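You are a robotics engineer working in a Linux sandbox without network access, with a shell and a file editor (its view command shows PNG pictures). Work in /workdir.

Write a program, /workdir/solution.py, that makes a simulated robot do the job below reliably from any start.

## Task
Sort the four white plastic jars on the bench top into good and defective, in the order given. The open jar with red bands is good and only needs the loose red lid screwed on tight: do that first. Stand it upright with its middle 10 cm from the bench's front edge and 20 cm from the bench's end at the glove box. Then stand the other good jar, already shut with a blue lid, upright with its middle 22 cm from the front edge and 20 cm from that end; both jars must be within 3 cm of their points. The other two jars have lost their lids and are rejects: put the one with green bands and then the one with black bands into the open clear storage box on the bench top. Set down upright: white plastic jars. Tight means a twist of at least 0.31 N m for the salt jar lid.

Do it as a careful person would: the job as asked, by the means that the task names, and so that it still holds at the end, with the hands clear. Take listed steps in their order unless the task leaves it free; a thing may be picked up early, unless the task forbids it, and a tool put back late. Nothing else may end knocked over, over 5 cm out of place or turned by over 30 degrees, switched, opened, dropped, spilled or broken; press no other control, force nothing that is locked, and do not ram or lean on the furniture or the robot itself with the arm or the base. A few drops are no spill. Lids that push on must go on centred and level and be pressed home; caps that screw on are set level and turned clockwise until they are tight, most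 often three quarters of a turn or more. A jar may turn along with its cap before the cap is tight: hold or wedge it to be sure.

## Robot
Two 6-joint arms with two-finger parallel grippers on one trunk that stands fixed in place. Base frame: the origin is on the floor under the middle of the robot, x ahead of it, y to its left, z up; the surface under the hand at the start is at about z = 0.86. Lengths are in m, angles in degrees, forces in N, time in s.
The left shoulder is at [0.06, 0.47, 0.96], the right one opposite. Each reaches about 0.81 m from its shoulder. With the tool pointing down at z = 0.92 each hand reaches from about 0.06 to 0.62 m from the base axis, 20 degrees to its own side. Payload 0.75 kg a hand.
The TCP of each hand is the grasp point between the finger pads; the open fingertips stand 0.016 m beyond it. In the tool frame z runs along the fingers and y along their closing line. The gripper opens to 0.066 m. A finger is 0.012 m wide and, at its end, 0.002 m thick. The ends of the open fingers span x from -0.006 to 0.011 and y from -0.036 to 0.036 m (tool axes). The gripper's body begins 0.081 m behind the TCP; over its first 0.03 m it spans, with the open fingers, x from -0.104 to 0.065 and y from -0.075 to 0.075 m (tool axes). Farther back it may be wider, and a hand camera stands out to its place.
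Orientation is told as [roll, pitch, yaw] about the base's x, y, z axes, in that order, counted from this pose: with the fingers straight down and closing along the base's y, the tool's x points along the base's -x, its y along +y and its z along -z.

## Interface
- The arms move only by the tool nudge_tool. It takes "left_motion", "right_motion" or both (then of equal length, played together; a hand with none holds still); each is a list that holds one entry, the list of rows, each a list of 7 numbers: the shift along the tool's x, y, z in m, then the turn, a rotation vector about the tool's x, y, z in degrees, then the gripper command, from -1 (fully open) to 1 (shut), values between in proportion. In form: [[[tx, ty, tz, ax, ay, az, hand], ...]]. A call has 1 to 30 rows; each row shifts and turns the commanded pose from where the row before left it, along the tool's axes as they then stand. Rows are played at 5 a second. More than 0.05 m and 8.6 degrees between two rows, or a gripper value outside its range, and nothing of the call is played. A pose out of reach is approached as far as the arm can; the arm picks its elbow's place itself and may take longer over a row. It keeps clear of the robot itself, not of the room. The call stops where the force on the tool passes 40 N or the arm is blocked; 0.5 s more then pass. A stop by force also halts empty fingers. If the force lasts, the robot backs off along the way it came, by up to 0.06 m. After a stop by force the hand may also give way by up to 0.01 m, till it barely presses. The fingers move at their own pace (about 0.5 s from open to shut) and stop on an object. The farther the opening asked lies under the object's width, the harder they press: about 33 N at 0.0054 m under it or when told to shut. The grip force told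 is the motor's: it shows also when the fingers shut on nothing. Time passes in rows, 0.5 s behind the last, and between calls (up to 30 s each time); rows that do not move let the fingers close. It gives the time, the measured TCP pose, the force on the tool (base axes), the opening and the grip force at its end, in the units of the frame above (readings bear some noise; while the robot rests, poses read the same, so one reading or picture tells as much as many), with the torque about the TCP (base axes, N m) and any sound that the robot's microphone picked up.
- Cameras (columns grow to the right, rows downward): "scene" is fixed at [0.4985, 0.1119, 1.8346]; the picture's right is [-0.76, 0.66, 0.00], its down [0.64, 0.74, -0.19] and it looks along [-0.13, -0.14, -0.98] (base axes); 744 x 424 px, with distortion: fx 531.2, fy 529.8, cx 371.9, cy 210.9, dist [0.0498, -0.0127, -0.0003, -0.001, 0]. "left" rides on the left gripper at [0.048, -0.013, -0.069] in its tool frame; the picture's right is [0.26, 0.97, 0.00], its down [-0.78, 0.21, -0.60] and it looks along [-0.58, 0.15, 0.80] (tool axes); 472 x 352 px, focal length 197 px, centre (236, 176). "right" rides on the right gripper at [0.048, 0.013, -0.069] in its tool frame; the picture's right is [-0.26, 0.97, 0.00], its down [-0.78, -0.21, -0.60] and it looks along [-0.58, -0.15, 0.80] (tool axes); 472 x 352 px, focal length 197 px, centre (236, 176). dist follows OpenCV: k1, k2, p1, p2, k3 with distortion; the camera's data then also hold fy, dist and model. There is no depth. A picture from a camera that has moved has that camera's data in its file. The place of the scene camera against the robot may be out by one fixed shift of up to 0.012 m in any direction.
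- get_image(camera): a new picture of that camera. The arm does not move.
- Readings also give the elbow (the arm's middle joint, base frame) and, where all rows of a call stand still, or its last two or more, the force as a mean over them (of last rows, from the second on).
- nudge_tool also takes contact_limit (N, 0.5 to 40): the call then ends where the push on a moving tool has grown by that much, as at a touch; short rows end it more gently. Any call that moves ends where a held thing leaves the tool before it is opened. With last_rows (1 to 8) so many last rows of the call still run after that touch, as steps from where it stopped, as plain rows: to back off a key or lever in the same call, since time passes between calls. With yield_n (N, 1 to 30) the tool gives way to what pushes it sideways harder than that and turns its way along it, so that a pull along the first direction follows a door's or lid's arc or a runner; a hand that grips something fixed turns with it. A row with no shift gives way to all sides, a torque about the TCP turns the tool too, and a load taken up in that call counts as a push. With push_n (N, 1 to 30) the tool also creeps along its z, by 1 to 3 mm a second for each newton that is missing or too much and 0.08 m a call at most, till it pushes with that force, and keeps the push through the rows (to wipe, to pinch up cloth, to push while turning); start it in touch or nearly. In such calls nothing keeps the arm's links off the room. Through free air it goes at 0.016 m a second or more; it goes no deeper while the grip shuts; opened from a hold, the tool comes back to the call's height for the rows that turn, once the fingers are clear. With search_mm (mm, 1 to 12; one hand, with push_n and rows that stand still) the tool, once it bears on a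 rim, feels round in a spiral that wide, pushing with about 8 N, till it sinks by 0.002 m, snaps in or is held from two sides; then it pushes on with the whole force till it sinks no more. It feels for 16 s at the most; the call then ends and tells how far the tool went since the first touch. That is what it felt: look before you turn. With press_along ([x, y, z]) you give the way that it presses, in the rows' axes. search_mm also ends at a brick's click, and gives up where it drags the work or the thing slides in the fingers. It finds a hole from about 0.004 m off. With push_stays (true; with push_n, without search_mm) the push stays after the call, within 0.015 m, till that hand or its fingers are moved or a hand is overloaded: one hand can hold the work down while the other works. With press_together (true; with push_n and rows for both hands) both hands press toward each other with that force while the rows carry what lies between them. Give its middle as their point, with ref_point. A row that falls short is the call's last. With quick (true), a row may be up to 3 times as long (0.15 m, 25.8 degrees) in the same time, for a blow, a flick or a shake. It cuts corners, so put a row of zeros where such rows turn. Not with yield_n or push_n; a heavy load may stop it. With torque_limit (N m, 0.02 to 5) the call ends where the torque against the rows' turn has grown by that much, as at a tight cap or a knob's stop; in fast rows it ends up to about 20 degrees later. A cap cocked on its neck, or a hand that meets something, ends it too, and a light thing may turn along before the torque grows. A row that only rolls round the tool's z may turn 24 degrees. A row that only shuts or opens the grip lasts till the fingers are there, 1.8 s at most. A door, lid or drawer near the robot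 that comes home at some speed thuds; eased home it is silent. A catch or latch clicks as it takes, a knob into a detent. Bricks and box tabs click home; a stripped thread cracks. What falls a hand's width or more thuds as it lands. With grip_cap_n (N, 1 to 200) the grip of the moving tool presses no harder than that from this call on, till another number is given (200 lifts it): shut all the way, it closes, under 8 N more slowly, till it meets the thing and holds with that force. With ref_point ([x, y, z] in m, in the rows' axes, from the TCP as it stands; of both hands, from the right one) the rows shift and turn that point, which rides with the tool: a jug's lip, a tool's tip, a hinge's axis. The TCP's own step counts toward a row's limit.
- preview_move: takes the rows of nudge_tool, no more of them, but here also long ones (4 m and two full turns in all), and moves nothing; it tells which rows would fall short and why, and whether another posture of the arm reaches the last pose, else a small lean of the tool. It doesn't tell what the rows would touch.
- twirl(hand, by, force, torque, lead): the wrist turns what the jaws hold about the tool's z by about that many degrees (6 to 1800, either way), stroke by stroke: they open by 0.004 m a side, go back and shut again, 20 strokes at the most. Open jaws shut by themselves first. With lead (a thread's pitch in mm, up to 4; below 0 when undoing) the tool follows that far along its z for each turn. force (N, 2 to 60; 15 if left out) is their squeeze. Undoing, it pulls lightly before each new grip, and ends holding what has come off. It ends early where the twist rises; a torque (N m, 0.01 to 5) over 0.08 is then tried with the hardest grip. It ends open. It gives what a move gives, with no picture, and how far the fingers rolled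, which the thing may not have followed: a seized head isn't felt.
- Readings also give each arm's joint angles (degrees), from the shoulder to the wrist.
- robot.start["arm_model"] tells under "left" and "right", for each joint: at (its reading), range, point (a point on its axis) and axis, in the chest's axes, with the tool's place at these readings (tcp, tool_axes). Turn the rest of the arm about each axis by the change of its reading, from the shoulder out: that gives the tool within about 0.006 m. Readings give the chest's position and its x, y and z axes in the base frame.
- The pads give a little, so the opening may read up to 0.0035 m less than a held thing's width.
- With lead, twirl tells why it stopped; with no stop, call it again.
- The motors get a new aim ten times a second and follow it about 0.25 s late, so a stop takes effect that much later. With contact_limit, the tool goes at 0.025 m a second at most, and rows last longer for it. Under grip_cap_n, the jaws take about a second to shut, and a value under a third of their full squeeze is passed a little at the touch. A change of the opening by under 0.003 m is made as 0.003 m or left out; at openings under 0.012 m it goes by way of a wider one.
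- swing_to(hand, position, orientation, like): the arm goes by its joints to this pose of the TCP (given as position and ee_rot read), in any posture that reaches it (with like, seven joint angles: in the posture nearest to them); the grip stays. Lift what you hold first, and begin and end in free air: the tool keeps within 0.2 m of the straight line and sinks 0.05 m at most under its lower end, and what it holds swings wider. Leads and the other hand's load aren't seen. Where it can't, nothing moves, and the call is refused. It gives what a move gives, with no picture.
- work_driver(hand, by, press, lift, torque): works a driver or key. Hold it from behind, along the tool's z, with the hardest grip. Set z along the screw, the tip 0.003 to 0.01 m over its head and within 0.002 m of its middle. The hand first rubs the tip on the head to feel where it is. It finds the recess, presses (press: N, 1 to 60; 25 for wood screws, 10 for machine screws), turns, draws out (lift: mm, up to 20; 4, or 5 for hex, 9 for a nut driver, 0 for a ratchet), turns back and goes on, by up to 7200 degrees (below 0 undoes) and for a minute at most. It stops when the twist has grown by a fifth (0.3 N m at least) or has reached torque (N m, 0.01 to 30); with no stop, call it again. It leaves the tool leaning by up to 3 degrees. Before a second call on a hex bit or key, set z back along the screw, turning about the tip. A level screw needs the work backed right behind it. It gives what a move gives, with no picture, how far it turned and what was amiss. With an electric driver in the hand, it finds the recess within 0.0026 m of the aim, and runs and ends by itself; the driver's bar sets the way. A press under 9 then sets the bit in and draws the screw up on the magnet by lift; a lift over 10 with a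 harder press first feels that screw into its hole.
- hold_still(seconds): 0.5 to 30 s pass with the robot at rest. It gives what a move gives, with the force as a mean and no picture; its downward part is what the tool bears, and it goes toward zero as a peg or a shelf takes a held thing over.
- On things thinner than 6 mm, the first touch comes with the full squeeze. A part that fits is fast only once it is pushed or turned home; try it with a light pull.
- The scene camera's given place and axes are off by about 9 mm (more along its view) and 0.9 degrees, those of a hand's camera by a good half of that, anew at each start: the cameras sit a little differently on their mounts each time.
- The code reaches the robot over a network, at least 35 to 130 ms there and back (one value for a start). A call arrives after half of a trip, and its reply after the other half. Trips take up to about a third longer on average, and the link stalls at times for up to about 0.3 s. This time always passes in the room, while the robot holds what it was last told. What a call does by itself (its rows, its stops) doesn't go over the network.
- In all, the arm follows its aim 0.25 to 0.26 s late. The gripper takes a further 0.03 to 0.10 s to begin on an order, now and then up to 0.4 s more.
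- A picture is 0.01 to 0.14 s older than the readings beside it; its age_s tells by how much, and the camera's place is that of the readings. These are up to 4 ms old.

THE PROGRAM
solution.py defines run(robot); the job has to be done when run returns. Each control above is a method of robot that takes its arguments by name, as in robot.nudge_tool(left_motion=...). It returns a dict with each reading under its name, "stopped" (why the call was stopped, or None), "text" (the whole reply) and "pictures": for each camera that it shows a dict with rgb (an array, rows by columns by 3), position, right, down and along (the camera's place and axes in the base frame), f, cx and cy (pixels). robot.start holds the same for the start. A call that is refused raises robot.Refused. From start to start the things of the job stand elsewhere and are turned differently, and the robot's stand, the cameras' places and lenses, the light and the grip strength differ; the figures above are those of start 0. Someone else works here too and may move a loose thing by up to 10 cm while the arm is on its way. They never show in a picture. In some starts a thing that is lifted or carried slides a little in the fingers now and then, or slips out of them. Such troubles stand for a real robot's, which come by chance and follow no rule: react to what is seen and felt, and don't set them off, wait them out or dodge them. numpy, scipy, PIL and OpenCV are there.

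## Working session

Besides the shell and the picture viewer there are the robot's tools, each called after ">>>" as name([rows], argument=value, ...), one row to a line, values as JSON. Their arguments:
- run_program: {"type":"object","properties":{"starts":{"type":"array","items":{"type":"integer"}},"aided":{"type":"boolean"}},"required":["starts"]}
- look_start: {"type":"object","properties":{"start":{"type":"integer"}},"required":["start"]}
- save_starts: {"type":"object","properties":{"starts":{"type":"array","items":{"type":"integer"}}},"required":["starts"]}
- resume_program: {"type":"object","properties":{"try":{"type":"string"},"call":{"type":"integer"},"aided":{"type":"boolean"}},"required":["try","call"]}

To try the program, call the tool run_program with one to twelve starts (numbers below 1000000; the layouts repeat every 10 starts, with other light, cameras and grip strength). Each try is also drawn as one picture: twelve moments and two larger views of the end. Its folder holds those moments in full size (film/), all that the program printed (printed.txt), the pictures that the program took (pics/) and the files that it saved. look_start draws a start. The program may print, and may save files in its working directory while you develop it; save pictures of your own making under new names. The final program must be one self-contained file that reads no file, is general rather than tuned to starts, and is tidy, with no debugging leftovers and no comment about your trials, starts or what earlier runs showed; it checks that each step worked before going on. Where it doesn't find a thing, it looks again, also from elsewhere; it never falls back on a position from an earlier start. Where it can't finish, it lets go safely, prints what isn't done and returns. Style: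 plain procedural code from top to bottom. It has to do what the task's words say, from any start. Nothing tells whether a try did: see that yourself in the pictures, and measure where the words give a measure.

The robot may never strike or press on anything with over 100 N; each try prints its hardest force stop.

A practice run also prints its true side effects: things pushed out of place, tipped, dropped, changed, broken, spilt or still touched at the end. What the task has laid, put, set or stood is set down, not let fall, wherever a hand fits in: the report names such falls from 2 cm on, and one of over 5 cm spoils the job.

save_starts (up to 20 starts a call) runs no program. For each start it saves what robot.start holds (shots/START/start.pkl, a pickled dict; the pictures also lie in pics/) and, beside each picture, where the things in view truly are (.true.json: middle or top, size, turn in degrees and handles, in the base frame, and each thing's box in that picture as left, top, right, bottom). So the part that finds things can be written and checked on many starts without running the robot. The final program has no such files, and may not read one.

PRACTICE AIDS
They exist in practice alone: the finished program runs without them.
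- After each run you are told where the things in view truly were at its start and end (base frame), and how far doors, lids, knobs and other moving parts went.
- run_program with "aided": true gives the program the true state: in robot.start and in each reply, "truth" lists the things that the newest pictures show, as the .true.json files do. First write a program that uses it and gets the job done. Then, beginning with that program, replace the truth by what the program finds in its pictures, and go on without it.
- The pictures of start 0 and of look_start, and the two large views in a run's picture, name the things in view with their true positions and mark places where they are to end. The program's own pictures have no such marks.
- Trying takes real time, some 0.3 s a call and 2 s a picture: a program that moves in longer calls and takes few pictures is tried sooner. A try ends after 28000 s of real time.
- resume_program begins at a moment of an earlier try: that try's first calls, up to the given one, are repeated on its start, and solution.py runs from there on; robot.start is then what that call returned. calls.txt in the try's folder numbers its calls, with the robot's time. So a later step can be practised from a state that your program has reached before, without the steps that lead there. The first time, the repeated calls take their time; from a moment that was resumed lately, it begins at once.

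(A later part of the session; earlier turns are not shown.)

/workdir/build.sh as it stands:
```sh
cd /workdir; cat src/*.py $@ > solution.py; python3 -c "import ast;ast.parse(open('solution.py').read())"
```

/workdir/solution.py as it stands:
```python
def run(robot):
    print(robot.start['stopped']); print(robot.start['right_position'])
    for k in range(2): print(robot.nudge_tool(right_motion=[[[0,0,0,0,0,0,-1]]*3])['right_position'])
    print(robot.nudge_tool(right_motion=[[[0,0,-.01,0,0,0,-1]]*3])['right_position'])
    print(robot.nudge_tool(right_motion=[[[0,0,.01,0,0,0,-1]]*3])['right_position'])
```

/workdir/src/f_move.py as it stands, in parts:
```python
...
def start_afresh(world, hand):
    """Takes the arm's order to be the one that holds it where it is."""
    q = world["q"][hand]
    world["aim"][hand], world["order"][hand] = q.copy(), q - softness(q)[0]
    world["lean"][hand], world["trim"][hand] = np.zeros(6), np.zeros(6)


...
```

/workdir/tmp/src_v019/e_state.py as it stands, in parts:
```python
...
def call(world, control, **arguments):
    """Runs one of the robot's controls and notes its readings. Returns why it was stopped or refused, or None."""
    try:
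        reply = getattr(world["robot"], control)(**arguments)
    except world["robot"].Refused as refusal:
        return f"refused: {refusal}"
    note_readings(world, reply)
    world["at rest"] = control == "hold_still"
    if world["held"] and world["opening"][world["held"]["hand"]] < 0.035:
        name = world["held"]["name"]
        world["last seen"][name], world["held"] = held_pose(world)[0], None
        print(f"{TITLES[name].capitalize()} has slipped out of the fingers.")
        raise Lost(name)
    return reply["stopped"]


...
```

```bash
cd /workdir; python3 - <<'EOF'
def sub(f,a,b):
    t=open(f).read(); assert t.count(a)==1,(f,a,t.count(a)); open(f,'w').write(t.replace(a,b))
sub('src/e_state.py','''        name = world["held"]["name"]
        world["last seen"][name]''','''        name = world["held"]["name"]
        start_afresh(world, world["held"]["hand"])
        world["last seen"][name]''')
EOF
for s in 502 500 506; do echo == $s; awk '/> put_down/{n++} n>=1' runs/033_start$s/dbg.txt | awk '/> pick_up.*lid/{f=1} f' | awk '/> tighten/{exit} 1' | grep -E "sink|held lid|wanted|seat_lid|pick_up" | sed 's/  */ /g' | cut -c1-150 | head -42; done
```

```text
== 502
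> pick_up 100.7s ('lid', 'right', 30, 1, 10)
 wanted lid True [344.5 -72.4 860.0] change [-0.3 -0.2 -0.0] [ 0.0 0.0] TRUE [340.0 -65.0 868.0] yaw -90 tilt 0.0
 wanted lid True [344.4 -72.3 860.0] change [-0.1 0.0 -0.0] [-0.0 0.0] TRUE [340.0 -65.0 868.0] yaw -90 tilt 0.0
 held lid 1.00 [ 1.1 -0.2 -7.0 -0.4 0.0 -0.0] open 49.3 mid [346.3 -70.7 886.1] tilt 0.9 TRUE [341.0 -64.0 887.0] yaw -90 tilt 1.0
 held lid 1.00 [ 1.1 -0.2 -7.0 -0.5 0.0 -0.0] open 49.3 mid [ 348.0 60.3 984.6] tilt 0.5 TRUE [ 342.0 66.0 985.0] yaw -30 tilt 0.0
 wanted salt True [ 346.8 61.2 860.0] change [-0.3 -0.5 -0.0] [-0.0 0.0] TRUE [ 342.0 69.0 906.0] yaw -90 tilt 0.0
> seat_lid 126.4s [array([ 346.8, 61.2, 943.0]), 0]
 sink lid False [-0.5 -1.4 7.9] -> [-0.6 -0.4 4.1] to [ 346.8 61.2 948.0]
 sink lid False [-0.0 -0.2 6.9] -> [ 1.1 -0.5 4.0] to [ 346.3 61.7 948.0]
 sink lid False [-0.4 -0.4 8.2] -> [-0.1 0.4 4.0] to [ 346.9 60.2 948.0]
 sink lid True [ 0.3 0.8 9.1] -> [ 0.4 1.4 3.0] to [ 347.6 62.3 948.0]
 sink lid False [ 0.4 1.4 9.0] -> [ 0.8 3.4 7.6] to [ 347.6 62.3 942.0]
 sink lid True [-0.9 -0.3 9.5] -> [-1.0 -1.0 2.4] to [ 345.4 61.0 948.0]
 sink lid False [-1.0 -1.0 8.4] -> [ 0.2 1.2 7.3] to [ 345.4 61.0 942.0]
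 sink lid False [-0.9 1.5 8.9] -> [ 0.1 1.6 4.7] to [ 348.2 60.3 948.0]
 sink lid True [ 0.6 0.2 8.8] -> [ 0.5 0.9 2.4] to [ 346.4 63.0 948.0]
 sink lid False [ 0.5 0.9 8.4] -> [ 1.3 2.5 8.5] to [ 346.4 63.0 942.0]
 held lid 1.00 [ 1.3 -0.4 -6.2 0.3 8.1 -0.0] open 49.0 mid [ 348.4 61.4 988.7] tilt 7.9 TRUE [ 342.0 67.0 989.0] yaw -30 tilt 8.0
 held lid 1.00 [ 1.4 -0.4 -6.3 0.3 8.1 -0.0] open 49.0 mid [ 345.0 56.8 983.7] tilt 0.1 TRUE [ 339.0 63.0 984.0] yaw -31 tilt 0.0
 wanted salt True [ 343.3 56.3 860.0] change [-0.2 0.0 0.0] [ 0.0 0.0] TRUE [ 339.0 64.0 906.0] yaw -88 tilt 0.0
> seat_lid 211.3s [array([ 343.3, 56.3, 943.0]), 1]
 sink lid False [ 0.1 0.7 7.7] -> [ 0.5 0.7 4.5] to [ 343.3 56.3 948.0]
 sink lid False [ 0.0 -1.4 8.6] -> [ 1.4 0.8 4.9] to [ 342.3 56.0 948.0]
 sink lid False [-0.4 0.1 9.1] -> [-0.3 1.5 4.5] to [ 344.5 55.6 948.0]
 sink lid False [-0.2 -0.7 8.2] -> [ 0.5 -0.9 4.6] to [ 342.7 57.9 948.0]
 sink lid False [ 0.2 -0.7 6.8] -> [ 1.5 1.8 4.3] to [ 342.5 54.4 948.0]
 sink lid False [ 0.7 0.2 8.7] -> [ 1.0 2.1 5.1] to [ 345.3 57.2 948.0]
 sink lid False [ 0.6 -0.4 8.0] -> [-0.5 1.6 4.9] to [ 341.0 57.0 948.0]
 held lid 1.00 [ 1.4 -0.5 -6.3 0.3 8.1 -0.0] open 49.0 mid [ 343.7 56.3 988.7] tilt 0.2 TRUE [ 338.0 62.0 989.0] yaw -31 tilt 0.0
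 held lid 1.00 [ 1.4 -0.5 -6.3 0.3 8.1 -0.0] open 49.0 mid [ 343.2 57.7 992.4] tilt 0.2 TRUE [ 337.0 64.0 993.0] yaw -31 tilt 1.0
 wanted salt True [ 343.6 56.8 860.0] change [ 0.1 0.2 0.0] [ 0.0 0.0] TRUE [ 339.0 64.0 906.0] yaw -87 tilt 0.0
> seat_lid 297.6s [array([ 343.6, 56.8, 943.0]), 2]
 sink lid False [-0.6 0.5 8.6] -> [-0.0 1.9 4.7] to [ 343.6 56.8 948.0]
 sink lid False [ 1.6 -0.3 10.0] -> [-0.1 -0.0 4.5] to [ 343.2 55.6 948.0]
 sink lid True [-0.7 1.0 9.6] -> [-0.6 -0.0 -2.9] to [ 345.1 57.6 948.0]
 sink lid True [-0.6 -0.0 3.1] -> [-1.8 1.2 0.9] to [ 345.1 57.6 942.0]
 held lid 0.90 [ 1.4 -0.5 -6.4 0.3 8.1 -0.0] open 49.0 mid [ 343.4 58.5 950.9] tilt 0.3 TRUE [ 337.0 64.0 952.0] yaw -31 tilt 0.0
 wanted salt True [ 342.0 57.1 860.0] change [-1.3 -1.4 0.0] [-0.0 0.0] TRUE [ 337.0 65.0 906.0] yaw -86 tilt 0.0
== 500
== 506
> pick_up 97.6s ('lid', 'right', 30, 1, 10)
 wanted lid True [ 447.2 -121.3 860.0] change [-0.6 0.2 -0.0] [-0.0 0.0] TRUE [ 440.0 -117.0 868.0] yaw -90 tilt 0.0
 wanted lid True [ 447.1 -121.1 860.0] change [-0.1 0.2 -0.0] [-0.0 0.0] TRUE [ 440.0 -117.0 868.0] yaw -90 tilt 0.0
 held lid 1.00 [ 0.7 -0.2 -5.8 -0.1 0.0 0.0] open 49.1 mid [ 448.5 -120.4 889.7] tilt 0.3 TRUE [ 441.0 -117.0 890.0] yaw -89 tilt 0.0
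 held lid 1.00 [ 0.7 -0.2 -5.8 -0.0 0.0 0.0] open 49.1 mid [ 444.6 5.4 895.5] tilt 0.3 TRUE [ 437.0 9.0 896.0] yaw -79 tilt 0.0
 held lid 1.00 [ 2.0 -0.2 -7.6 -0.0 3.5 -0.0] open 49.1 mid [ 446.5 7.5 883.4] tilt 3.4 TRUE [ 439.0 11.0 883.0] yaw -81 tilt 3.0
 sink lid True [ 0.8 2.7 5.3] -> [ 1.2 1.9 1.9] to [ 444.0 4.5 858.0]
 wanted lid True [ 444.9 6.4 860.0] change [-0.3 -0.0 -0.0] [-0.0 0.0] TRUE [ 438.0 10.0 868.0] yaw -81 tilt 0.0
> pick_up 145.9s ('lid', 'left', 15, 1, -60)
 wanted lid True [ 444.6 6.0 860.0] change [-0.2 -0.4 0.0] [ 0.0 -0.0] TRUE [ 438.0 10.0 868.0] yaw -81 tilt 0.0
 wanted lid True [ 444.8 6.3 860.0] change [ 0.1 0.3 0.0] [-0.0 -0.0] TRUE [ 438.0 10.0 868.0] yaw -81 tilt 0.0
 held lid 1.00 [-2.7 -0.1 -3.6 0.1 0.9 -0.0] open 49.1 mid [ 443.5 6.8 888.7] tilt 0.6 TRUE [ 437.0 10.0 889.0] yaw -81 tilt 0.0
 held lid 1.00 [-2.7 -0.1 -3.6 0.1 0.9 -0.0] open 49.1 mid [ 443.5 125.2 995.1] tilt 0.2 TRUE [ 438.0 128.0 995.0] yaw -81 tilt 1.0
 wanted salt True [ 443.4 124.8 860.0] change [ 0.2 0.3 0.0] [-0.0 -0.0] TRUE [ 436.0 128.0 906.0] yaw 161 tilt 0.0
> seat_lid 175.2s [array([ 443.4, 124.8, 943.0]), 0]
 sink lid False [ 1.3 0.2 9.3] -> [ 2.1 -1.0 5.1] to [ 443.4 124.8 948.0]
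 sink lid False [ 0.2 0.1 8.0] -> [ 0.4 -1.8 5.1] to [ 442.8 125.3 948.0]
 sink lid False [ 0.4 0.2 8.1] -> [ 1.7 -0.5 4.7] to [ 443.5 123.7 948.0]
 sink lid False [-0.0 0.7 7.0] -> [ 0.7 0.3 4.9] to [ 444.2 125.8 948.0]
 sink lid False [ 0.6 -0.1 8.5] -> [ 1.7 -0.5 4.7] to [ 441.9 124.5 948.0]
 sink lid False [-0.1 -0.7 8.2] -> [ 0.2 -1.1 5.0] to [ 444.8 123.9 948.0]
 sink lid False [ 0.5 0.2 9.3] -> [ 0.8 -0.5 5.3] to [ 442.9 126.6 948.0]
 held lid 1.00 [-2.7 -0.1 -3.6 0.1 0.8 -0.0] open 49.1 mid [ 443.8 124.0 994.5] tilt 0.6 TRUE [ 438.0 127.0 994.0] yaw -82 tilt 0.0
 held lid 1.00 [-2.7 -0.1 -3.6 0.1 0.8 -0.0] open 49.1 mid [ 442.8 121.9 1005.6] tilt 0.9 TRUE [ 437.0 125.0 1006.0] yaw -82 tilt 0.0
 wanted salt True [ 444.7 123.6 860.0] change [ 0.3 0.0 0.0] [ 0.0 -0.0] TRUE [ 438.0 127.0 906.0] yaw 161 tilt 0.0
> seat_lid 243.0s [array([ 444.7, 123.6, 943.0]), 1]
 sink lid True [-1.0 0.8 7.7] -> [-2.6 1.7 -2.4] to [ 444.7 123.6 948.0]
 sink lid True [-2.6 1.7 3.6] -> [-1.6 1.0 1.7] to [ 444.7 123.6 942.0]
 held lid 0.93 [-2.7 -0.1 -3.6 0.1 0.8 -0.0] open 49.1 mid [ 443.1 124.5 951.7] tilt 0.2 TRUE [ 437.0 127.0 952.0] yaw -82 tilt 1.0
 wanted salt True [ 442.8 124.6 860.0] change [-0.3 0.1 0.0] [ 0.0 -0.0] TRUE [ 436.0 128.0 906.0] yaw 161 tilt 0.0
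```

```bash
cd /workdir; cat runs/01[2-9]_*/printed.txt runs/02[01]_*/printed.txt runs/033_*/printed.txt | sed 's/: stopped.*//' | sort | uniq -c | sort -rn | cut -c1-130 | head -24; ls -d runs/01[2-9]_* runs/02[01]_* runs/033_* | wc -l; grep -h "!!.*Lost.*left the tool" runs/*/dbg.txt | sed 's/stopped in row/row/; s/the held thing left the tool; the comma[a-z]*//' | cut -c1-150
```

```text
     64 Done.
     34 Lost sight of the jar with black bands.
     22 Lost sight of the jar with red bands.
     19 Lost sight of the jar with green bands.
     15 Trouble: the jar with green bands has been moved.
     13 inject box green
      7 The jar with red bands has slipped out of the fingers.
      6 inject tighten
      6 inject pick lid
      6 inject pick blue
      6 inject mouth
      6 inject box black
      6 Trouble: both hands can't get at the jar with red bands.
      6 Not done: putting the jar with black bands into the box.
      5 Trouble: the red lid has been moved.
      5 Trouble: the jar with black bands has been moved.
      5 Not done: putting the jar with green bands into the box; putting the jar with black bands into the box.
      5 Lost sight of the storage box.
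      5 Lost sight of the red lid.
      4 Trouble: the red lid does not go all the way down.
      3 Trouble: the jar with the blue lid has been moved.
      3 Trouble: no way to carry the jar with green bands.
      3 The jar with green bands has slipped out of the fingers.
      3 The jar with black bands has slipped out of the fingers.
78
!! put_down Lost('salt') 244.2s row 7 (left hand):  l [ 378.4  151.9  973.5] q3 92 q6 2 F [ 3.7 -3.8  2.7] T [31.0 17.0 -1.0] o 0.0 g 25
!! put_down Lost('salt') 201.9s row 7 (left hand):  l [ 376.8  151.9  975.6] q3 96 q6 -6 F [-4.7  5.3 -4.3] T [-18.0 -32.0  -3.0] o 0.0 g 25
!! pick_up Lost('salt') 71.3s row 1 (right hand):  r [ 381.4   19.1  974.7] q3 74 q6 -4 F [-1.8 -2.9 -1.4] T [ 28.0 -30.0   0.0] o 0.0 g 19
!! pick_up Lost('black') 485.5s row 2 (right hand):  r [ 400.8 -154.9  977.8] q3 77 q6 14 F [-5.6 -5.8 -4.7] T [ 27.0 -27.0   4.0] o 0.0 g 20
!! put_down Lost('salt') 251.0s row 7 (left hand):  l [ 320.0  145.8  982.8] q3 91 q6 -8 F [ 1.5 -2.9  2.2] T [16.0 -4.0 -7.0] o 0.0 g 22
!! pick_up Lost('green') 393.4s row 1 (right hand):  r [507.9 -71.7 975.4] q3 67 q6 5 F [ 2.3  2.9  1.5] T [-10.0  -3.0   3.0] o 28.1 g 0
!! put_down Lost('black') 500.8s row 7 (right hand):  r [ 421.3 -148.8  972.7] q3 69 q6 -16 F [ 7.6  7.0  4.1] T [-28.0  22.0   1.0] o 20.6 g 0
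!! pick_up Lost('salt') 378.6s row 1 (left hand):  l [ 445.2  124.3  978.1] q3 78 q6 -2 F [-4.0  4.9 -2.6] T [-27.0 -14.0  -4.0] o 0.0 g 21
!! put_down Lost('salt') 435.9s row 1 (left hand):  l [ 483.7  243.2  976.2] q3 89 q6 15 F [-9.5  4.6 -5.1] T [-15.0 -22.0   0.0] o 0.0 g 22
```

```bash
cd /workdir; rm -rf tmp/src_v039; cp -r src tmp/src_v039; bash build.sh dbg.py
```

```text
(no output)
```

>>> run_program(starts=[501,413,303,510,511,512,513,514,515,516,517,518], aided=true)

```text
start 501: the program ran to its end; ended at 443 s after 416 calls; force stops 0; side effects: none; picture: runs/039_start501/film.png
truly, at the start (base frame, m): salt jar middle [0.316, 0.092, 0.906], turned -176.0 degrees; front strip of the bench top [0.37, -0.5, 0.86], turned -90.0 degrees; alumina jar middle [0.515, 0.073, 0.906], turned -114.0 degrees; zirconia jar middle [0.513, -0.062, 0.906], turned -71.0 degrees; top storage box middle [0.342, -0.296, 0.911], turned 24.0 degrees; carbon black jar middle [0.355, -0.083, 0.906], turned -105.0 degrees; alumina jar lid middle [0.515, 0.073, 0.948], turned -114.0 degrees; salt jar lid middle [0.29, 0.0, 0.868], turned -90.0 degrees; airlock door clamp middle [0.643, 0.195, 1.1], turned to -0.0 degrees (shut 0.0, open 90.0); sponge middle [0.56, 0.18, 0.876]; teaspoon middle [0.54, -0.37, 0.867], turned -86.0 degrees; argon refill valve middle [0.633, 0.347, 1.025], turned to -0.0 degrees (shut 0.0, open 90.0); marker pen middle [0.55, 0.34, 0.869], turned -82.0 degrees; balance tare button middle [0.652, -0.4, 0.917], slid to -0.0 (shut 0.0, open 0.002)
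truly, at the end (base frame, m): salt jar middle [0.327, 0.346, 0.906], turned -176.0 degrees; front strip of the bench top [0.37, -0.5, 0.86], turned -90.0 degrees; alumina jar middle [0.448, 0.347, 0.906], turned -115.0 degrees; zirconia jar middle [0.336, -0.249, 0.91], turned -68.0 degrees; top storage box middle [0.342, -0.296, 0.911], turned 24.0 degrees; carbon black jar middle [0.347, -0.345, 0.91], turned -108.0 degrees; salt jar lid middle [0.327, 0.346, 0.949], turned 10.0 degrees; alumina jar lid middle [0.448, 0.347, 0.948], turned -115.0 degrees
truly, parts that move: airlock door clamp turns from 0 (shut) to 90 (open) degrees: -0 at the start, -0 to -0 on the way, -0 at the end; argon refill valve turns from 0 (shut) to 90 (open) degrees: -0 at the start, -0 to -0 on the way, -0 at the end; balance tare button slides from 0 (shut) to 2 (open) mm: -0 at the start, -0 to -0 on the way, -0 at the end; box lamp button slides from 0 (shut) to 2 (open) mm: -0 at the start, -0 to -0 on the way, -0 at the end; vacuum valve turns from 0 (shut) to 90 (open) degrees: -0 at the start, -0 to -0 on the way, -0 at the end; vacuum pump button slides from 0 (shut) to 2 (open) mm: -0 at the start, -0 to -0 on the way, -0 at the end; airlock door turns from 0 (shut) to 100 (open) degrees: 0 at the start, 0 to 0 on the way, 0 at the end; balance left door slides from 0 (shut) to 150 (open) mm: 0 at the start, 0 to 0 on the way, 0 at the end
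Trouble: the jar with black bands has been moved.
The jar with black bands has slipped out of the fingers.
Lost sight of the jar with black bands.
Done.

start 413: the program ran to its end; ended at 380 s after 342 calls; force stops 0; side effects: none; picture: runs/039_start413/film.png
truly, at the start (base frame, m): salt jar middle [0.385, 0.126, 0.906], turned 118.0 degrees; front strip of the bench top [0.42, -0.55, 0.86], turned -90.0 degrees; alumina jar middle [0.541, 0.096, 0.906], turned -33.0 degrees; zirconia jar middle [0.537, -0.053, 0.906], turned -177.0 degrees; top storage box middle [0.396, -0.299, 0.911], turned 109.0 degrees; carbon black jar middle [0.382, -0.084, 0.906], turned -131.0 degrees; salt jar lid middle [0.34, 0.027, 0.868], turned -90.0 degrees; alumina jar lid middle [0.541, 0.096, 0.948], turned -33.0 degrees; airlock door clamp middle [0.693, 0.145, 1.1], turned to -0.0 degrees (shut 0.0, open 90.0); sponge middle [0.61, 0.207, 0.876]; argon refill valve middle [0.683, 0.297, 1.025], turned to -0.0 degrees (shut 0.0, open 90.0); marker pen middle [0.6, 0.367, 0.869], turned -82.0 degrees
truly, at the end (base frame, m): salt jar middle [0.379, 0.3, 0.906], turned 115.0 degrees; front strip of the bench top [0.42, -0.55, 0.86], turned -90.0 degrees; alumina jar middle [0.501, 0.304, 0.906], turned -33.0 degrees; zirconia jar middle [0.474, -0.289, 0.91], turned 164.0 degrees; top storage box middle [0.396, -0.299, 0.911], turned 109.0 degrees; carbon black jar middle [0.351, -0.3, 0.91], turned -131.0 degrees; salt jar lid middle [0.379, 0.3, 0.949], turned 17.0 degrees; alumina jar lid middle [0.501, 0.304, 0.948], turned -33.0 degrees
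truly, parts that move: airlock door clamp turns from 0 (shut) to 90 (open) degrees: -0 at the start, -0 to -0 on the way, -0 at the end; argon refill valve turns from 0 (shut) to 90 (open) degrees: -0 at the start, -0 to -0 on the way, -0 at the end; box lamp button slides from 0 (shut) to 2 (open) mm: -0 at the start, -0 to -0 on the way, -0 at the end; vacuum valve turns from 0 (shut) to 90 (open) degrees: -0 at the start, -0 to -0 on the way, -0 at the end; vacuum pump button slides from 0 (shut) to 2 (open) mm: -0 at the start, -0 to -0 on the way, -0 at the end; airlock door turns from 0 (shut) to 100 (open) degrees: 0 at the start, 0 to 0 on the way, 0 at the end; balance tare button slides from 0 (shut) to 2 (open) mm: -0 at the start, -0 to -0 on the way, -0 at the end; balance left door slides from 0 (shut) to 150 (open) mm: 0 at the start, 0 to 0 on the way, 0 at the end
Done.

start 303: the program ran to its end; ended at 405 s after 384 calls; force stops 0; side effects: none; picture: runs/039_start303/film.png
truly, at the start (base frame, m): salt jar middle [0.385, 0.126, 0.906], turned 118.0 degrees; front strip of the bench top [0.42, -0.55, 0.86], turned -90.0 degrees; alumina jar middle [0.541, 0.096, 0.906], turned -33.0 degrees; zirconia jar middle [0.537, -0.053, 0.906], turned -177.0 degrees; top storage box middle [0.396, -0.299, 0.911], turned 109.0 degrees; carbon black jar middle [0.382, -0.084, 0.906], turned -130.0 degrees; salt jar lid middle [0.34, 0.027, 0.868], turned -90.0 degrees; alumina jar lid middle [0.541, 0.096, 0.948], turned -33.0 degrees; airlock door clamp middle [0.693, 0.145, 1.1], turned to -0.0 degrees (shut 0.0, open 90.0)
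truly, at the end (base frame, m): salt jar middle [0.379, 0.296, 0.906], turned 118.0 degrees; alumina jar middle [0.503, 0.295, 0.906], turned -34.0 degrees; zirconia jar middle [0.445, -0.3, 0.91], turned 164.0 degrees; top storage box middle [0.396, -0.299, 0.911], turned 109.0 degrees; carbon black jar middle [0.349, -0.298, 0.91], turned -131.0 degrees; salt jar lid middle [0.379, 0.296, 0.949], turned 10.0 degrees; alumina jar lid middle [0.503, 0.295, 0.948], turned -34.0 degrees
truly, parts that move: airlock door clamp turns from 0 (shut) to 90 (open) degrees: -0 at the start, -0 to -0 on the way, -0 at the end; argon refill valve turns from 0 (shut) to 90 (open) degrees: -0 at the start, -0 to -0 on the way, -0 at the end; box lamp button slides from 0 (shut) to 2 (open) mm: -0 at the start, -0 to -0 on the way, -0 at the end; vacuum valve turns from 0 (shut) to 90 (open) degrees: -0 at the start, -0 to -0 on the way, -0 at the end; vacuum pump button slides from 0 (shut) to 2 (open) mm: -0 at the start, -0 to -0 on the way, -0 at the end; airlock door turns from 0 (shut) to 100 (open) degrees: 0 at the start, 0 to 0 on the way, 0 at the end; balance tare button slides from 0 (shut) to 2 (open) mm: -0 at the start, -0 to -0 on the way, -0 at the end; balance left door slides from 0 (shut) to 150 (open) mm: 0 at the start, 0 to 0 on the way, 0 at the end
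Done.

start 510: the program ran to its end; ended at 444 s after 398 calls; force stops 0; side effects: none; picture: runs/039_start510/film.png
truly, at the start (base frame, m): salt jar middle [0.401, 0.108, 0.906], turned 127.0 degrees; front strip of the bench top [0.42, -0.6, 0.86], turned -90.0 degrees; alumina jar middle [0.581, 0.082, 0.906], turned -171.0 degrees; zirconia jar middle [0.599, -0.058, 0.906], turned -111.0 degrees; top storage box middle [0.454, -0.302, 0.911], turned 176.0 degrees; carbon black jar middle [0.427, -0.072, 0.906], turned 33.0 degrees; salt jar lid middle [0.375, 0.01, 0.868], turned -90.0 degrees; alumina jar lid middle [0.581, 0.082, 0.948], turned -171.0 degrees; airlock door clamp middle [0.693, 0.095, 1.1], turned to -0.0 degrees (shut 0.0, open 90.0)
truly, at the end (base frame, m): salt jar middle [0.382, 0.247, 0.906], turned 127.0 degrees; front strip of the bench top [0.42, -0.6, 0.86], turned -90.0 degrees; alumina jar middle [0.502, 0.248, 0.906], turned -121.0 degrees; zirconia jar middle [0.472, -0.259, 0.91], turned -155.0 degrees; top storage box middle [0.454, -0.302, 0.911], turned 176.0 degrees; carbon black jar middle [0.438, -0.343, 0.91], turned -9.0 degrees; salt jar lid middle [0.382, 0.247, 0.949], turned 9.0 degrees; alumina jar lid middle [0.502, 0.248, 0.948], turned -121.0 degrees
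truly, parts that move: airlock door clamp turns from 0 (shut) to 90 (open) degrees: -0 at the start, -0 to -0 on the way, -0 at the end; argon refill valve turns from 0 (shut) to 90 (open) degrees: -0 at the start, -0 to -0 on the way, -0 at the end; box lamp button slides from 0 (shut) to 2 (open) mm: -0 at the start, -0 to -0 on the way, -0 at the end; vacuum valve turns from 0 (shut) to 90 (open) degrees: -0 at the start, -0 to -0 on the way, -0 at the end; vacuum pump button slides from 0 (shut) to 2 (open) mm: -0 at the start, -0 to -0 on the way, -0 at the end; airlock door turns from 0 (shut) to 100 (open) degrees: 0 at the start, 0 to 0 on the way, 0 at the end; balance tare button slides from 0 (shut) to 2 (open) mm: -0 at the start, -0 to -0 on the way, -0 at the end; balance left door slides from 0 (shut) to 150 (open) mm: 0 at the start, 0 to 0 on the way, 0 at the end
Done.

start 511: the program ran to its end; ended at 376 s after 340 calls; force stops 0; side effects: none; picture: runs/039_start511/film.png
truly, at the start (base frame, m): salt jar middle [0.316, 0.092, 0.906], turned -176.0 degrees; front strip of the bench top [0.37, -0.5, 0.86], turned -90.0 degrees; alumina jar middle [0.515, 0.073, 0.906], turned -114.0 degrees; zirconia jar middle [0.513, -0.062, 0.906], turned -71.0 degrees; top storage box middle [0.342, -0.296, 0.911], turned 24.0 degrees; carbon black jar middle [0.355, -0.083, 0.906], turned -105.0 degrees; salt jar lid middle [0.29, 0.0, 0.868], turned -90.0 degrees; alumina jar lid middle [0.515, 0.073, 0.948], turned -114.0 degrees; airlock door clamp middle [0.643, 0.195, 1.1], turned to -0.0 degrees (shut 0.0, open 90.0); sponge middle [0.56, 0.18, 0.876]; argon refill valve middle [0.633, 0.347, 1.025], turned to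 -0.0 degrees (shut 0.0, open 90.0); marker pen middle [0.55, 0.34, 0.869], turned -82.0 degrees
truly, at the end (base frame, m): salt jar middle [0.329, 0.349, 0.906], turned 176.0 degrees; front strip of the bench top [0.37, -0.5, 0.86], turned -90.0 degrees; alumina jar middle [0.451, 0.348, 0.906], turned -114.0 degrees; zirconia jar middle [0.337, -0.248, 0.91], turned -70.0 degrees; top storage box middle [0.342, -0.296, 0.911], turned 24.0 degrees; carbon black jar middle [0.361, -0.336, 0.91], turned -105.0 degrees; salt jar lid middle [0.329, 0.349, 0.949], turned 1.0 degrees; alumina jar lid middle [0.451, 0.348, 0.948], turned -114.0 degrees
truly, parts that move: airlock door clamp turns from 0 (shut) to 90 (open) degrees: -0 at the start, -0 to -0 on the way, -0 at the end; argon refill valve turns from 0 (shut) to 90 (open) degrees: -0 at the start, -0 to -0 on the way, -0 at the end; vacuum valve turns from 0 (shut) to 90 (open) degrees: -0 at the start, -0 to -0 on the way, -0 at the end; box lamp button slides from 0 (shut) to 2 (open) mm: -0 at the start, -0 to -0 on the way, -0 at the end; vacuum pump button slides from 0 (shut) to 2 (open) mm: -0 at the start, -0 to -0 on the way, -0 at the end; balance tare button slides from 0 (shut) to 2 (open) mm: -0 at the start, -0 to -0 on the way, -0 at the end; airlock door turns from 0 (shut) to 100 (open) degrees: 0 at the start, 0 to 0 on the way, 0 at the end
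Done.

start 512: the program ran to its end; ended at 547 s after 489 calls; force stops 0; side effects: none; picture: runs/039_start512/film.png
truly, at the start (base frame, m): salt jar middle [0.38, 0.015, 0.906], turned -90.0 degrees; front strip of the bench top [0.42, -0.6, 0.86], turned -90.0 degrees; alumina jar middle [0.552, -0.022, 0.906], turned 55.0 degrees; zirconia jar middle [0.538, -0.147, 0.906], turned -94.0 degrees; top storage box middle [0.412, -0.4, 0.911], turned 9.0 degrees; carbon black jar middle [0.396, -0.16, 0.906], turned 6.0 degrees; salt jar lid middle [0.34, -0.065, 0.868], turned -90.0 degrees; alumina jar lid middle [0.552, -0.022, 0.948], turned 55.0 degrees; airlock door clamp middle [0.693, 0.095, 1.1], turned to -0.0 degrees (shut 0.0, open 90.0); sponge middle [0.61, 0.115, 0.876]
truly, at the end (base frame, m): salt jar middle [0.382, 0.247, 0.906], turned -90.0 degrees; front strip of the bench top [0.42, -0.6, 0.86], turned -90.0 degrees; alumina jar middle [0.501, 0.249, 0.906], turned 55.0 degrees; zirconia jar middle [0.42, -0.354, 0.91], turned -94.0 degrees; top storage box middle [0.412, -0.4, 0.911], turned 9.0 degrees; carbon black jar middle [0.405, -0.446, 0.91], turned 7.0 degrees; salt jar lid middle [0.382, 0.247, 0.949], turned -31.0 degrees; alumina jar lid middle [0.501, 0.249, 0.948], turned 55.0 degrees
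truly, parts that move: airlock door clamp turns from 0 (shut) to 90 (open) degrees: -0 at the start, -0 to -0 on the way, -0 at the end; vacuum valve turns from 0 (shut) to 90 (open) degrees: -0 at the start, -0 to -0 on the way, -0 at the end; argon refill valve turns from 0 (shut) to 90 (open) degrees: -0 at the start, -0 to -0 on the way, -0 at the end; box lamp button slides from 0 (shut) to 2 (open) mm: -0 at the start, -0 to -0 on the way, -0 at the end; vacuum pump button slides from 0 (shut) to 2 (open) mm: -0 at the start, -0 to -0 on the way, -0 at the end; airlock door turns from 0 (shut) to 100 (open) degrees: 0 at the start, 0 to 0 on the way, 0 at the end; balance tare button slides from 0 (shut) to 2 (open) mm: -0 at the start, -0 to -0 on the way, -0 at the end; balance left door slides from 0 (shut) to 150 (open) mm: 0 at the start, 0 to 0 on the way, 0 at the end
Done.

start 513: the program ran to its end; ended at 369 s after 341 calls; force stops 0; side effects: none; picture: runs/039_start513/film.png
truly, at the start (base frame, m): salt jar middle [0.385, 0.126, 0.906], turned 118.0 degrees; front strip of the bench top [0.42, -0.55, 0.86], turned -90.0 degrees; alumina jar middle [0.541, 0.096, 0.906], turned -33.0 degrees; zirconia jar middle [0.537, -0.053, 0.906], turned -177.0 degrees; top storage box middle [0.396, -0.299, 0.911], turned 109.0 degrees; carbon black jar middle [0.382, -0.084, 0.906], turned -130.0 degrees; salt jar lid middle [0.34, 0.027, 0.868], turned -90.0 degrees; alumina jar lid middle [0.541, 0.096, 0.948], turned -33.0 degrees; airlock door clamp middle [0.693, 0.145, 1.1], turned to -0.0 degrees (shut 0.0, open 90.0); teaspoon middle [0.59, -0.42, 0.867], turned -86.0 degrees; sponge middle [0.61, 0.207, 0.876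]; argon refill valve middle [0.683, 0.297, 1.025], turned to -0.0 degrees (shut 0.0, open 90.0)
truly, at the end (base frame, m): salt jar middle [0.385, 0.297, 0.906], turned 112.0 degrees; front strip of the bench top [0.42, -0.55, 0.86], turned -90.0 degrees; alumina jar middle [0.504, 0.295, 0.906], turned -34.0 degrees; zirconia jar middle [0.474, -0.287, 0.91], turned 160.0 degrees; top storage box middle [0.396, -0.299, 0.911], turned 109.0 degrees; carbon black jar middle [0.35, -0.298, 0.91], turned -131.0 degrees; salt jar lid middle [0.385, 0.297, 0.949], turned 5.0 degrees; alumina jar lid middle [0.504, 0.295, 0.948], turned -34.0 degrees
truly, parts that move: airlock door clamp turns from 0 (shut) to 90 (open) degrees: -0 at the start, -0 to -0 on the way, -0 at the end; argon refill valve turns from 0 (shut) to 90 (open) degrees: -0 at the start, -0 to -0 on the way, -0 at the end; box lamp button slides from 0 (shut) to 2 (open) mm: -0 at the start, -0 to -0 on the way, -0 at the end; vacuum valve turns from 0 (shut) to 90 (open) degrees: -0 at the start, -0 to -0 on the way, -0 at the end; vacuum pump button slides from 0 (shut) to 2 (open) mm: -0 at the start, -0 to -0 on the way, -0 at the end; airlock door turns from 0 (shut) to 100 (open) degrees: 0 at the start, 0 to 0 on the way, 0 at the end; balance left door slides from 0 (shut) to 150 (open) mm: 0 at the start, 0 to 0 on the way, 0 at the end; balance sliding lid slides from 0 (shut) to 150 (open) mm: 0 at the start, 0 to 0 on the way, 0 at the end
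Done.

start 514: the program ran to its end; ended at 436 s after 404 calls; force stops 0; side effects: none; picture: runs/039_start514/film.png
truly, at the start (base frame, m): salt jar middle [0.348, 0.051, 0.906], turned -4.0 degrees; front strip of the bench top [0.37, -0.6, 0.86], turned -90.0 degrees; alumina jar middle [0.513, 0.028, 0.906], turned -12.0 degrees; zirconia jar middle [0.498, -0.108, 0.906], turned -78.0 degrees; top storage box middle [0.333, -0.363, 0.911], turned -144.0 degrees; carbon black jar middle [0.35, -0.146, 0.906], turned -90.0 degrees; salt jar lid middle [0.29, -0.046, 0.868], turned -90.0 degrees; alumina jar lid middle [0.513, 0.028, 0.948], turned -12.0 degrees; airlock door clamp middle [0.643, 0.095, 1.1], turned to -0.0 degrees (shut 0.0, open 90.0); sponge middle [0.56, 0.134, 0.876]; argon refill valve middle [0.633, 0.247, 1.025], turned to -0.0 degrees (shut 0.0, open 90.0); marker pen middle [0.55, 0.294, 0.869], turned -82.0 degrees
truly, at the end (base frame, m): salt jar middle [0.329, 0.249, 0.906], turned 148.0 degrees; front strip of the bench top [0.37, -0.6, 0.86], turned -90.0 degrees; alumina jar middle [0.447, 0.251, 0.906], turned 78.0 degrees; zirconia jar middle [0.373, -0.389, 0.91], turned -78.0 degrees; top storage box middle [0.333, -0.363, 0.911], turned -144.0 degrees; carbon black jar middle [0.307, -0.326, 0.91], turned -100.0 degrees; salt jar lid middle [0.329, 0.249, 0.949], turned -178.0 degrees; alumina jar lid middle [0.447, 0.251, 0.948], turned 78.0 degrees
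truly, parts that move: airlock door clamp turns from 0 (shut) to 90 (open) degrees: -0 at the start, -0 to -0 on the way, -0 at the end; argon refill valve turns from 0 (shut) to 90 (open) degrees: -0 at the start, -0 to -0 on the way, -0 at the end; box lamp button slides from 0 (shut) to 2 (open) mm: -0 at the start, -0 to -0 on the way, -0 at the end; vacuum valve turns from 0 (shut) to 90 (open) degrees: -0 at the start, -0 to -0 on the way, -0 at the end; vacuum pump button slides from 0 (shut) to 2 (open) mm: -0 at the start, -0 to -0 on the way, -0 at the end; airlock door turns from 0 (shut) to 100 (open) degrees: 0 at the start, 0 to 0 on the way, 0 at the end; balance tare button slides from 0 (shut) to 2 (open) mm: -0 at the start, -0 to -0 on the way, -0 at the end; balance left door slides from 0 (shut) to 150 (open) mm: 0 at the start, 0 to 0 on the way, 0 at the end
The jar with red bands has slipped out of the fingers.
Lost sight of the jar with red bands.
Done.

start 515: the program ran to its end; ended at 381 s after 345 calls; force stops 0; side effects: none; picture: runs/039_start515/film.png
truly, at the start (base frame, m): salt jar middle [0.395, 0.095, 0.906], turned 139.0 degrees; front strip of the bench top [0.37, -0.6, 0.86], turned -90.0 degrees; alumina jar middle [0.575, 0.072, 0.906], turned -127.0 degrees; zirconia jar middle [0.576, -0.071, 0.906], turned -153.0 degrees; top storage box middle [0.377, -0.314, 0.911], turned -24.0 degrees; carbon black jar middle [0.399, -0.092, 0.906], turned 127.0 degrees; salt jar lid middle [0.348, 0.01, 0.868], turned -90.0 degrees; alumina jar lid middle [0.575, 0.072, 0.948], turned -127.0 degrees; airlock door clamp middle [0.643, 0.095, 1.1], turned to -0.0 degrees (shut 0.0, open 90.0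); argon refill valve middle [0.633, 0.247, 1.025], turned to -0.0 degrees (shut 0.0, open 90.0)
truly, at the end (base frame, m): salt jar middle [0.33, 0.245, 0.906], turned 138.0 degrees; front strip of the bench top [0.37, -0.6, 0.86], turned -90.0 degrees; alumina jar middle [0.447, 0.246, 0.906], turned -65.0 degrees; zirconia jar middle [0.411, -0.279, 0.91], turned 178.0 degrees; top storage box middle [0.377, -0.314, 0.911], turned -24.0 degrees; carbon black jar middle [0.374, -0.36, 0.91], turned 97.0 degrees; salt jar lid middle [0.33, 0.245, 0.949], turned 8.0 degrees; alumina jar lid middle [0.447, 0.246, 0.948], turned -65.0 degrees
truly, parts that move: airlock door clamp turns from 0 (shut) to 90 (open) degrees: -0 at the start, -0 to -0 on the way, -0 at the end; argon refill valve turns from 0 (shut) to 90 (open) degrees: -0 at the start, -0 to -0 on the way, -0 at the end; box lamp button slides from 0 (shut) to 2 (open) mm: -0 at the start, -0 to -0 on the way, -0 at the end; vacuum valve turns from 0 (shut) to 90 (open) degrees: -0 at the start, -0 to -0 on the way, -0 at the end; vacuum pump button slides from 0 (shut) to 2 (open) mm: -0 at the start, -0 to -0 on the way, -0 at the end; airlock door turns from 0 (shut) to 100 (open) degrees: 0 at the start, 0 to 0 on the way, 0 at the end; balance tare button slides from 0 (shut) to 2 (open) mm: -0 at the start, -0 to -0 on the way, -0 at the end; balance left door slides from 0 (shut) to 150 (open) mm: 0 at the start, 0 to 0 on the way, 0 at the end
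Trouble: the jar with green bands has been moved.
Done.

start 516: the program ran to its end; ended at 618 s after 630 calls; force stops 0; side effects: none; picture: runs/039_start516/film.png
truly, at the start (base frame, m): salt jar middle [0.465, -0.029, 0.906], turned 161.0 degrees; front strip of the bench top [0.52, -0.6, 0.86], turned -90.0 degrees; alumina jar middle [0.654, -0.064, 0.906], turned 149.0 degrees; zirconia jar middle [0.683, -0.2, 0.906], turned -48.0 degrees; top storage box middle [0.501, -0.414, 0.911], turned -53.0 degrees; carbon black jar middle [0.49, -0.224, 0.906], turned -174.0 degrees; salt jar lid middle [0.44, -0.117, 0.868], turned -90.0 degrees; alumina jar lid middle [0.654, -0.064, 0.948], turned 149.0 degrees
truly, at the end (base frame, m): salt jar middle [0.48, 0.248, 0.906], turned 161.0 degrees; front strip of the bench top [0.52, -0.6, 0.86], turned -90.0 degrees; alumina jar middle [0.599, 0.247, 0.906], turned 149.0 degrees; zirconia jar middle [0.572, -0.346, 0.91], turned -9.0 degrees; top storage box middle [0.501, -0.414, 0.911], turned -53.0 degrees; carbon black jar middle [0.492, -0.426, 0.91], turned -175.0 degrees; salt jar lid middle [0.48, 0.248, 0.949], turned -4.0 degrees
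truly, parts that move: airlock door clamp turns from 0 (shut) to 90 (open) degrees: -0 at the start, -0 to -0 on the way, -0 at the end; argon refill valve turns from 0 (shut) to 90 (open) degrees: -0 at the start, -0 to -0 on the way, -0 at the end; box lamp button slides from 0 (shut) to 2 (open) mm: -0 at the start, -0 to -0 on the way, -0 at the end; vacuum valve turns from 0 (shut) to 90 (open) degrees: -0 at the start, -0 to -0 on the way, -0 at the end; vacuum pump button slides from 0 (shut) to 2 (open) mm: -0 at the start, -0 to -0 on the way, -0 at the end; airlock door turns from 0 (shut) to 100 (open) degrees: 0 at the start, 0 to 0 on the way, 0 at the end; balance tare button slides from 0 (shut) to 2 (open) mm: -0 at the start, -0 to -0 on the way, -0 at the end; balance left door slides from 0 (shut) to 150 (open) mm: 0 at the start, 0 to 0 on the way, 0 at the end
The jar with black bands has slipped out of the fingers.
Lost sight of the jar with black bands.
Done.

start 517: the program ran to its end; ended at 405 s after 370 calls; force stops 0; side effects: none; picture: runs/039_start517/film.png
truly, at the start (base frame, m): salt jar middle [0.431, 0.19, 0.906], turned 25.0 degrees; front strip of the bench top [0.37, -0.5, 0.86], turned -90.0 degrees; alumina jar middle [0.609, 0.154, 0.906], turned -14.0 degrees; zirconia jar middle [0.584, 0.044, 0.906], turned -127.0 degrees; top storage box middle [0.428, -0.154, 0.911], turned 80.0 degrees; carbon black jar middle [0.441, 0.022, 0.906], turned 106.0 degrees; salt jar lid middle [0.385, 0.11, 0.868], turned -90.0 degrees; airlock door clamp middle [0.643, 0.195, 1.1], turned to -0.0 degrees (shut 0.0, open 90.0); alumina jar lid middle [0.609, 0.154, 0.948], turned -14.0 degrees; teaspoon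 middle [0.54, -0.37, 0.867], turned -86.0 degrees; argon refill valve middle [0.633, 0.347, 1.025], turned to -0.0 degrees (shut 0.0, open 90.0); balance tare button middle [0.652, -0.4, 0.917], slid to -0.0 (shut 0.0, open 0.002)
truly, at the end (base frame, m): salt jar middle [0.33, 0.348, 0.906], turned 25.0 degrees; front strip of the bench top [0.37, -0.5, 0.86], turned -90.0 degrees; alumina jar middle [0.447, 0.348, 0.906], turned 65.0 degrees; zirconia jar middle [0.473, -0.146, 0.91], turned -124.0 degrees; top storage box middle [0.428, -0.154, 0.911], turned 80.0 degrees; carbon black jar middle [0.382, -0.145, 0.91], turned 125.0 degrees; salt jar lid middle [0.33, 0.348, 0.949], turned 12.0 degrees; alumina jar lid middle [0.447, 0.348, 0.948], turned 65.0 degrees
truly, parts that move: airlock door clamp turns from 0 (shut) to 90 (open) degrees: -0 at the start, -0 to -0 on the way, -0 at the end; argon refill valve turns from 0 (shut) to 90 (open) degrees: -0 at the start, -0 to -0 on the way, -0 at the end; balance tare button slides from 0 (shut) to 2 (open) mm: -0 at the start, -0 to -0 on the way, -0 at the end; box lamp button slides from 0 (shut) to 2 (open) mm: -0 at the start, -0 to -0 on the way, -0 at the end; vacuum valve turns from 0 (shut) to 90 (open) degrees: -0 at the start, -0 to -0 on the way, -0 at the end; vacuum pump button slides from 0 (shut) to 2 (open) mm: -0 at the start, -0 to -0 on the way, -0 at the end; airlock door turns from 0 (shut) to 100 (open) degrees: 0 at the start, 0 to 0 on the way, 0 at the end; balance left door slides from 0 (shut) to 150 (open) mm: 0 at the start, 0 to 0 on the way, 0 at the end
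Done.

start 518: the program ran to its end; ended at 707 s after 599 calls; force stops 0; side effects: none; picture: runs/039_start518/film.png
truly, at the start (base frame, m): salt jar middle [0.42, 0.195, 0.906], turned 80.0 degrees; front strip of the bench top [0.37, -0.5, 0.86], turned -90.0 degrees; alumina jar middle [0.592, 0.177, 0.906], turned 118.0 degrees; zirconia jar middle [0.625, 0.019, 0.906], turned -156.0 degrees; top storage box middle [0.355, -0.239, 0.911], turned -3.0 degrees; carbon black jar middle [0.443, 0.008, 0.906], turned -99.0 degrees; salt jar lid middle [0.376, 0.11, 0.868], turned -90.0 degrees; airlock door clamp middle [0.643, 0.195, 1.1], turned to -0.0 degrees (shut 0.0, open 90.0); argon refill valve middle [0.633, 0.347, 1.025], turned to -0.0 degrees (shut 0.0, open 90.0); alumina jar lid middle [0.592, 0.177, 0.948], turned 118.0 degrees; teaspoon middle [0.54, -0.37, 0.867], turned -86.0 degrees; vacuum valve middle [0.633, 0.482, 1.025], turned to -0.0 degrees (shut 0.0, open 90.0); box lamp button middle [0.657, 0.347, 0.925], slid to -0.0 (shut 0.0, open 0.002); sponge middle [0.646, 0.29, 0.877]; balance tare button middle [0.652, -0.4, 0.917], slid to -0.0 (shut 0.0, open 0.002)
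truly, at the end (base frame, m): salt jar middle [0.332, 0.348, 0.906], turned 80.0 degrees; front strip of the bench top [0.37, -0.5, 0.86], turned -90.0 degrees; alumina jar middle [0.453, 0.349, 0.906], turned 168.0 degrees; zirconia jar middle [0.374, -0.196, 0.91], turned -176.0 degrees; top storage box middle [0.355, -0.239, 0.911], turned -3.0 degrees; carbon black jar middle [0.601, -0.186, 0.89], turned -31.0 degrees; salt jar lid middle [0.332, 0.348, 0.949], turned 9.0 degrees; alumina jar lid middle [0.453, 0.349, 0.948], turned 168.0 degrees
truly, parts that move: airlock door clamp turns from 0 (shut) to 90 (open) degrees: -0 at the start, -0 to -0 on the way, -0 at the end; argon refill valve turns from 0 (shut) to 90 (open) degrees: -0 at the start, -0 to -0 on the way, -0 at the end; vacuum valve turns from 0 (shut) to 90 (open) degrees: -0 at the start, -0 to -0 on the way, -0 at the end; box lamp button slides from 0 (shut) to 2 (open) mm: -0 at the start, -0 to -0 on the way, -0 at the end; balance tare button slides from 0 (shut) to 2 (open) mm: -0 at the start, -0 to -0 on the way, -0 at the end; vacuum pump button slides from 0 (shut) to 2 (open) mm: -0 at the start, -0 to -0 on the way, -0 at the end; airlock door turns from 0 (shut) to 100 (open) degrees: 0 at the start, 0 to 0 on the way, 0 at the end; balance left door slides from 0 (shut) to 150 (open) mm: 0 at the start, 0 to 0 on the way, 0 at the end
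Trouble: the jar with black bands has been moved.
The jar with black bands has slipped out of the fingers.
Lost sight of the jar with black bands.
Lost sight of the jar with black bands.
Lost sight of the jar with black bands.
Lost sight of the jar with black bands.
Not done: putting the jar with black bands into the box.
```

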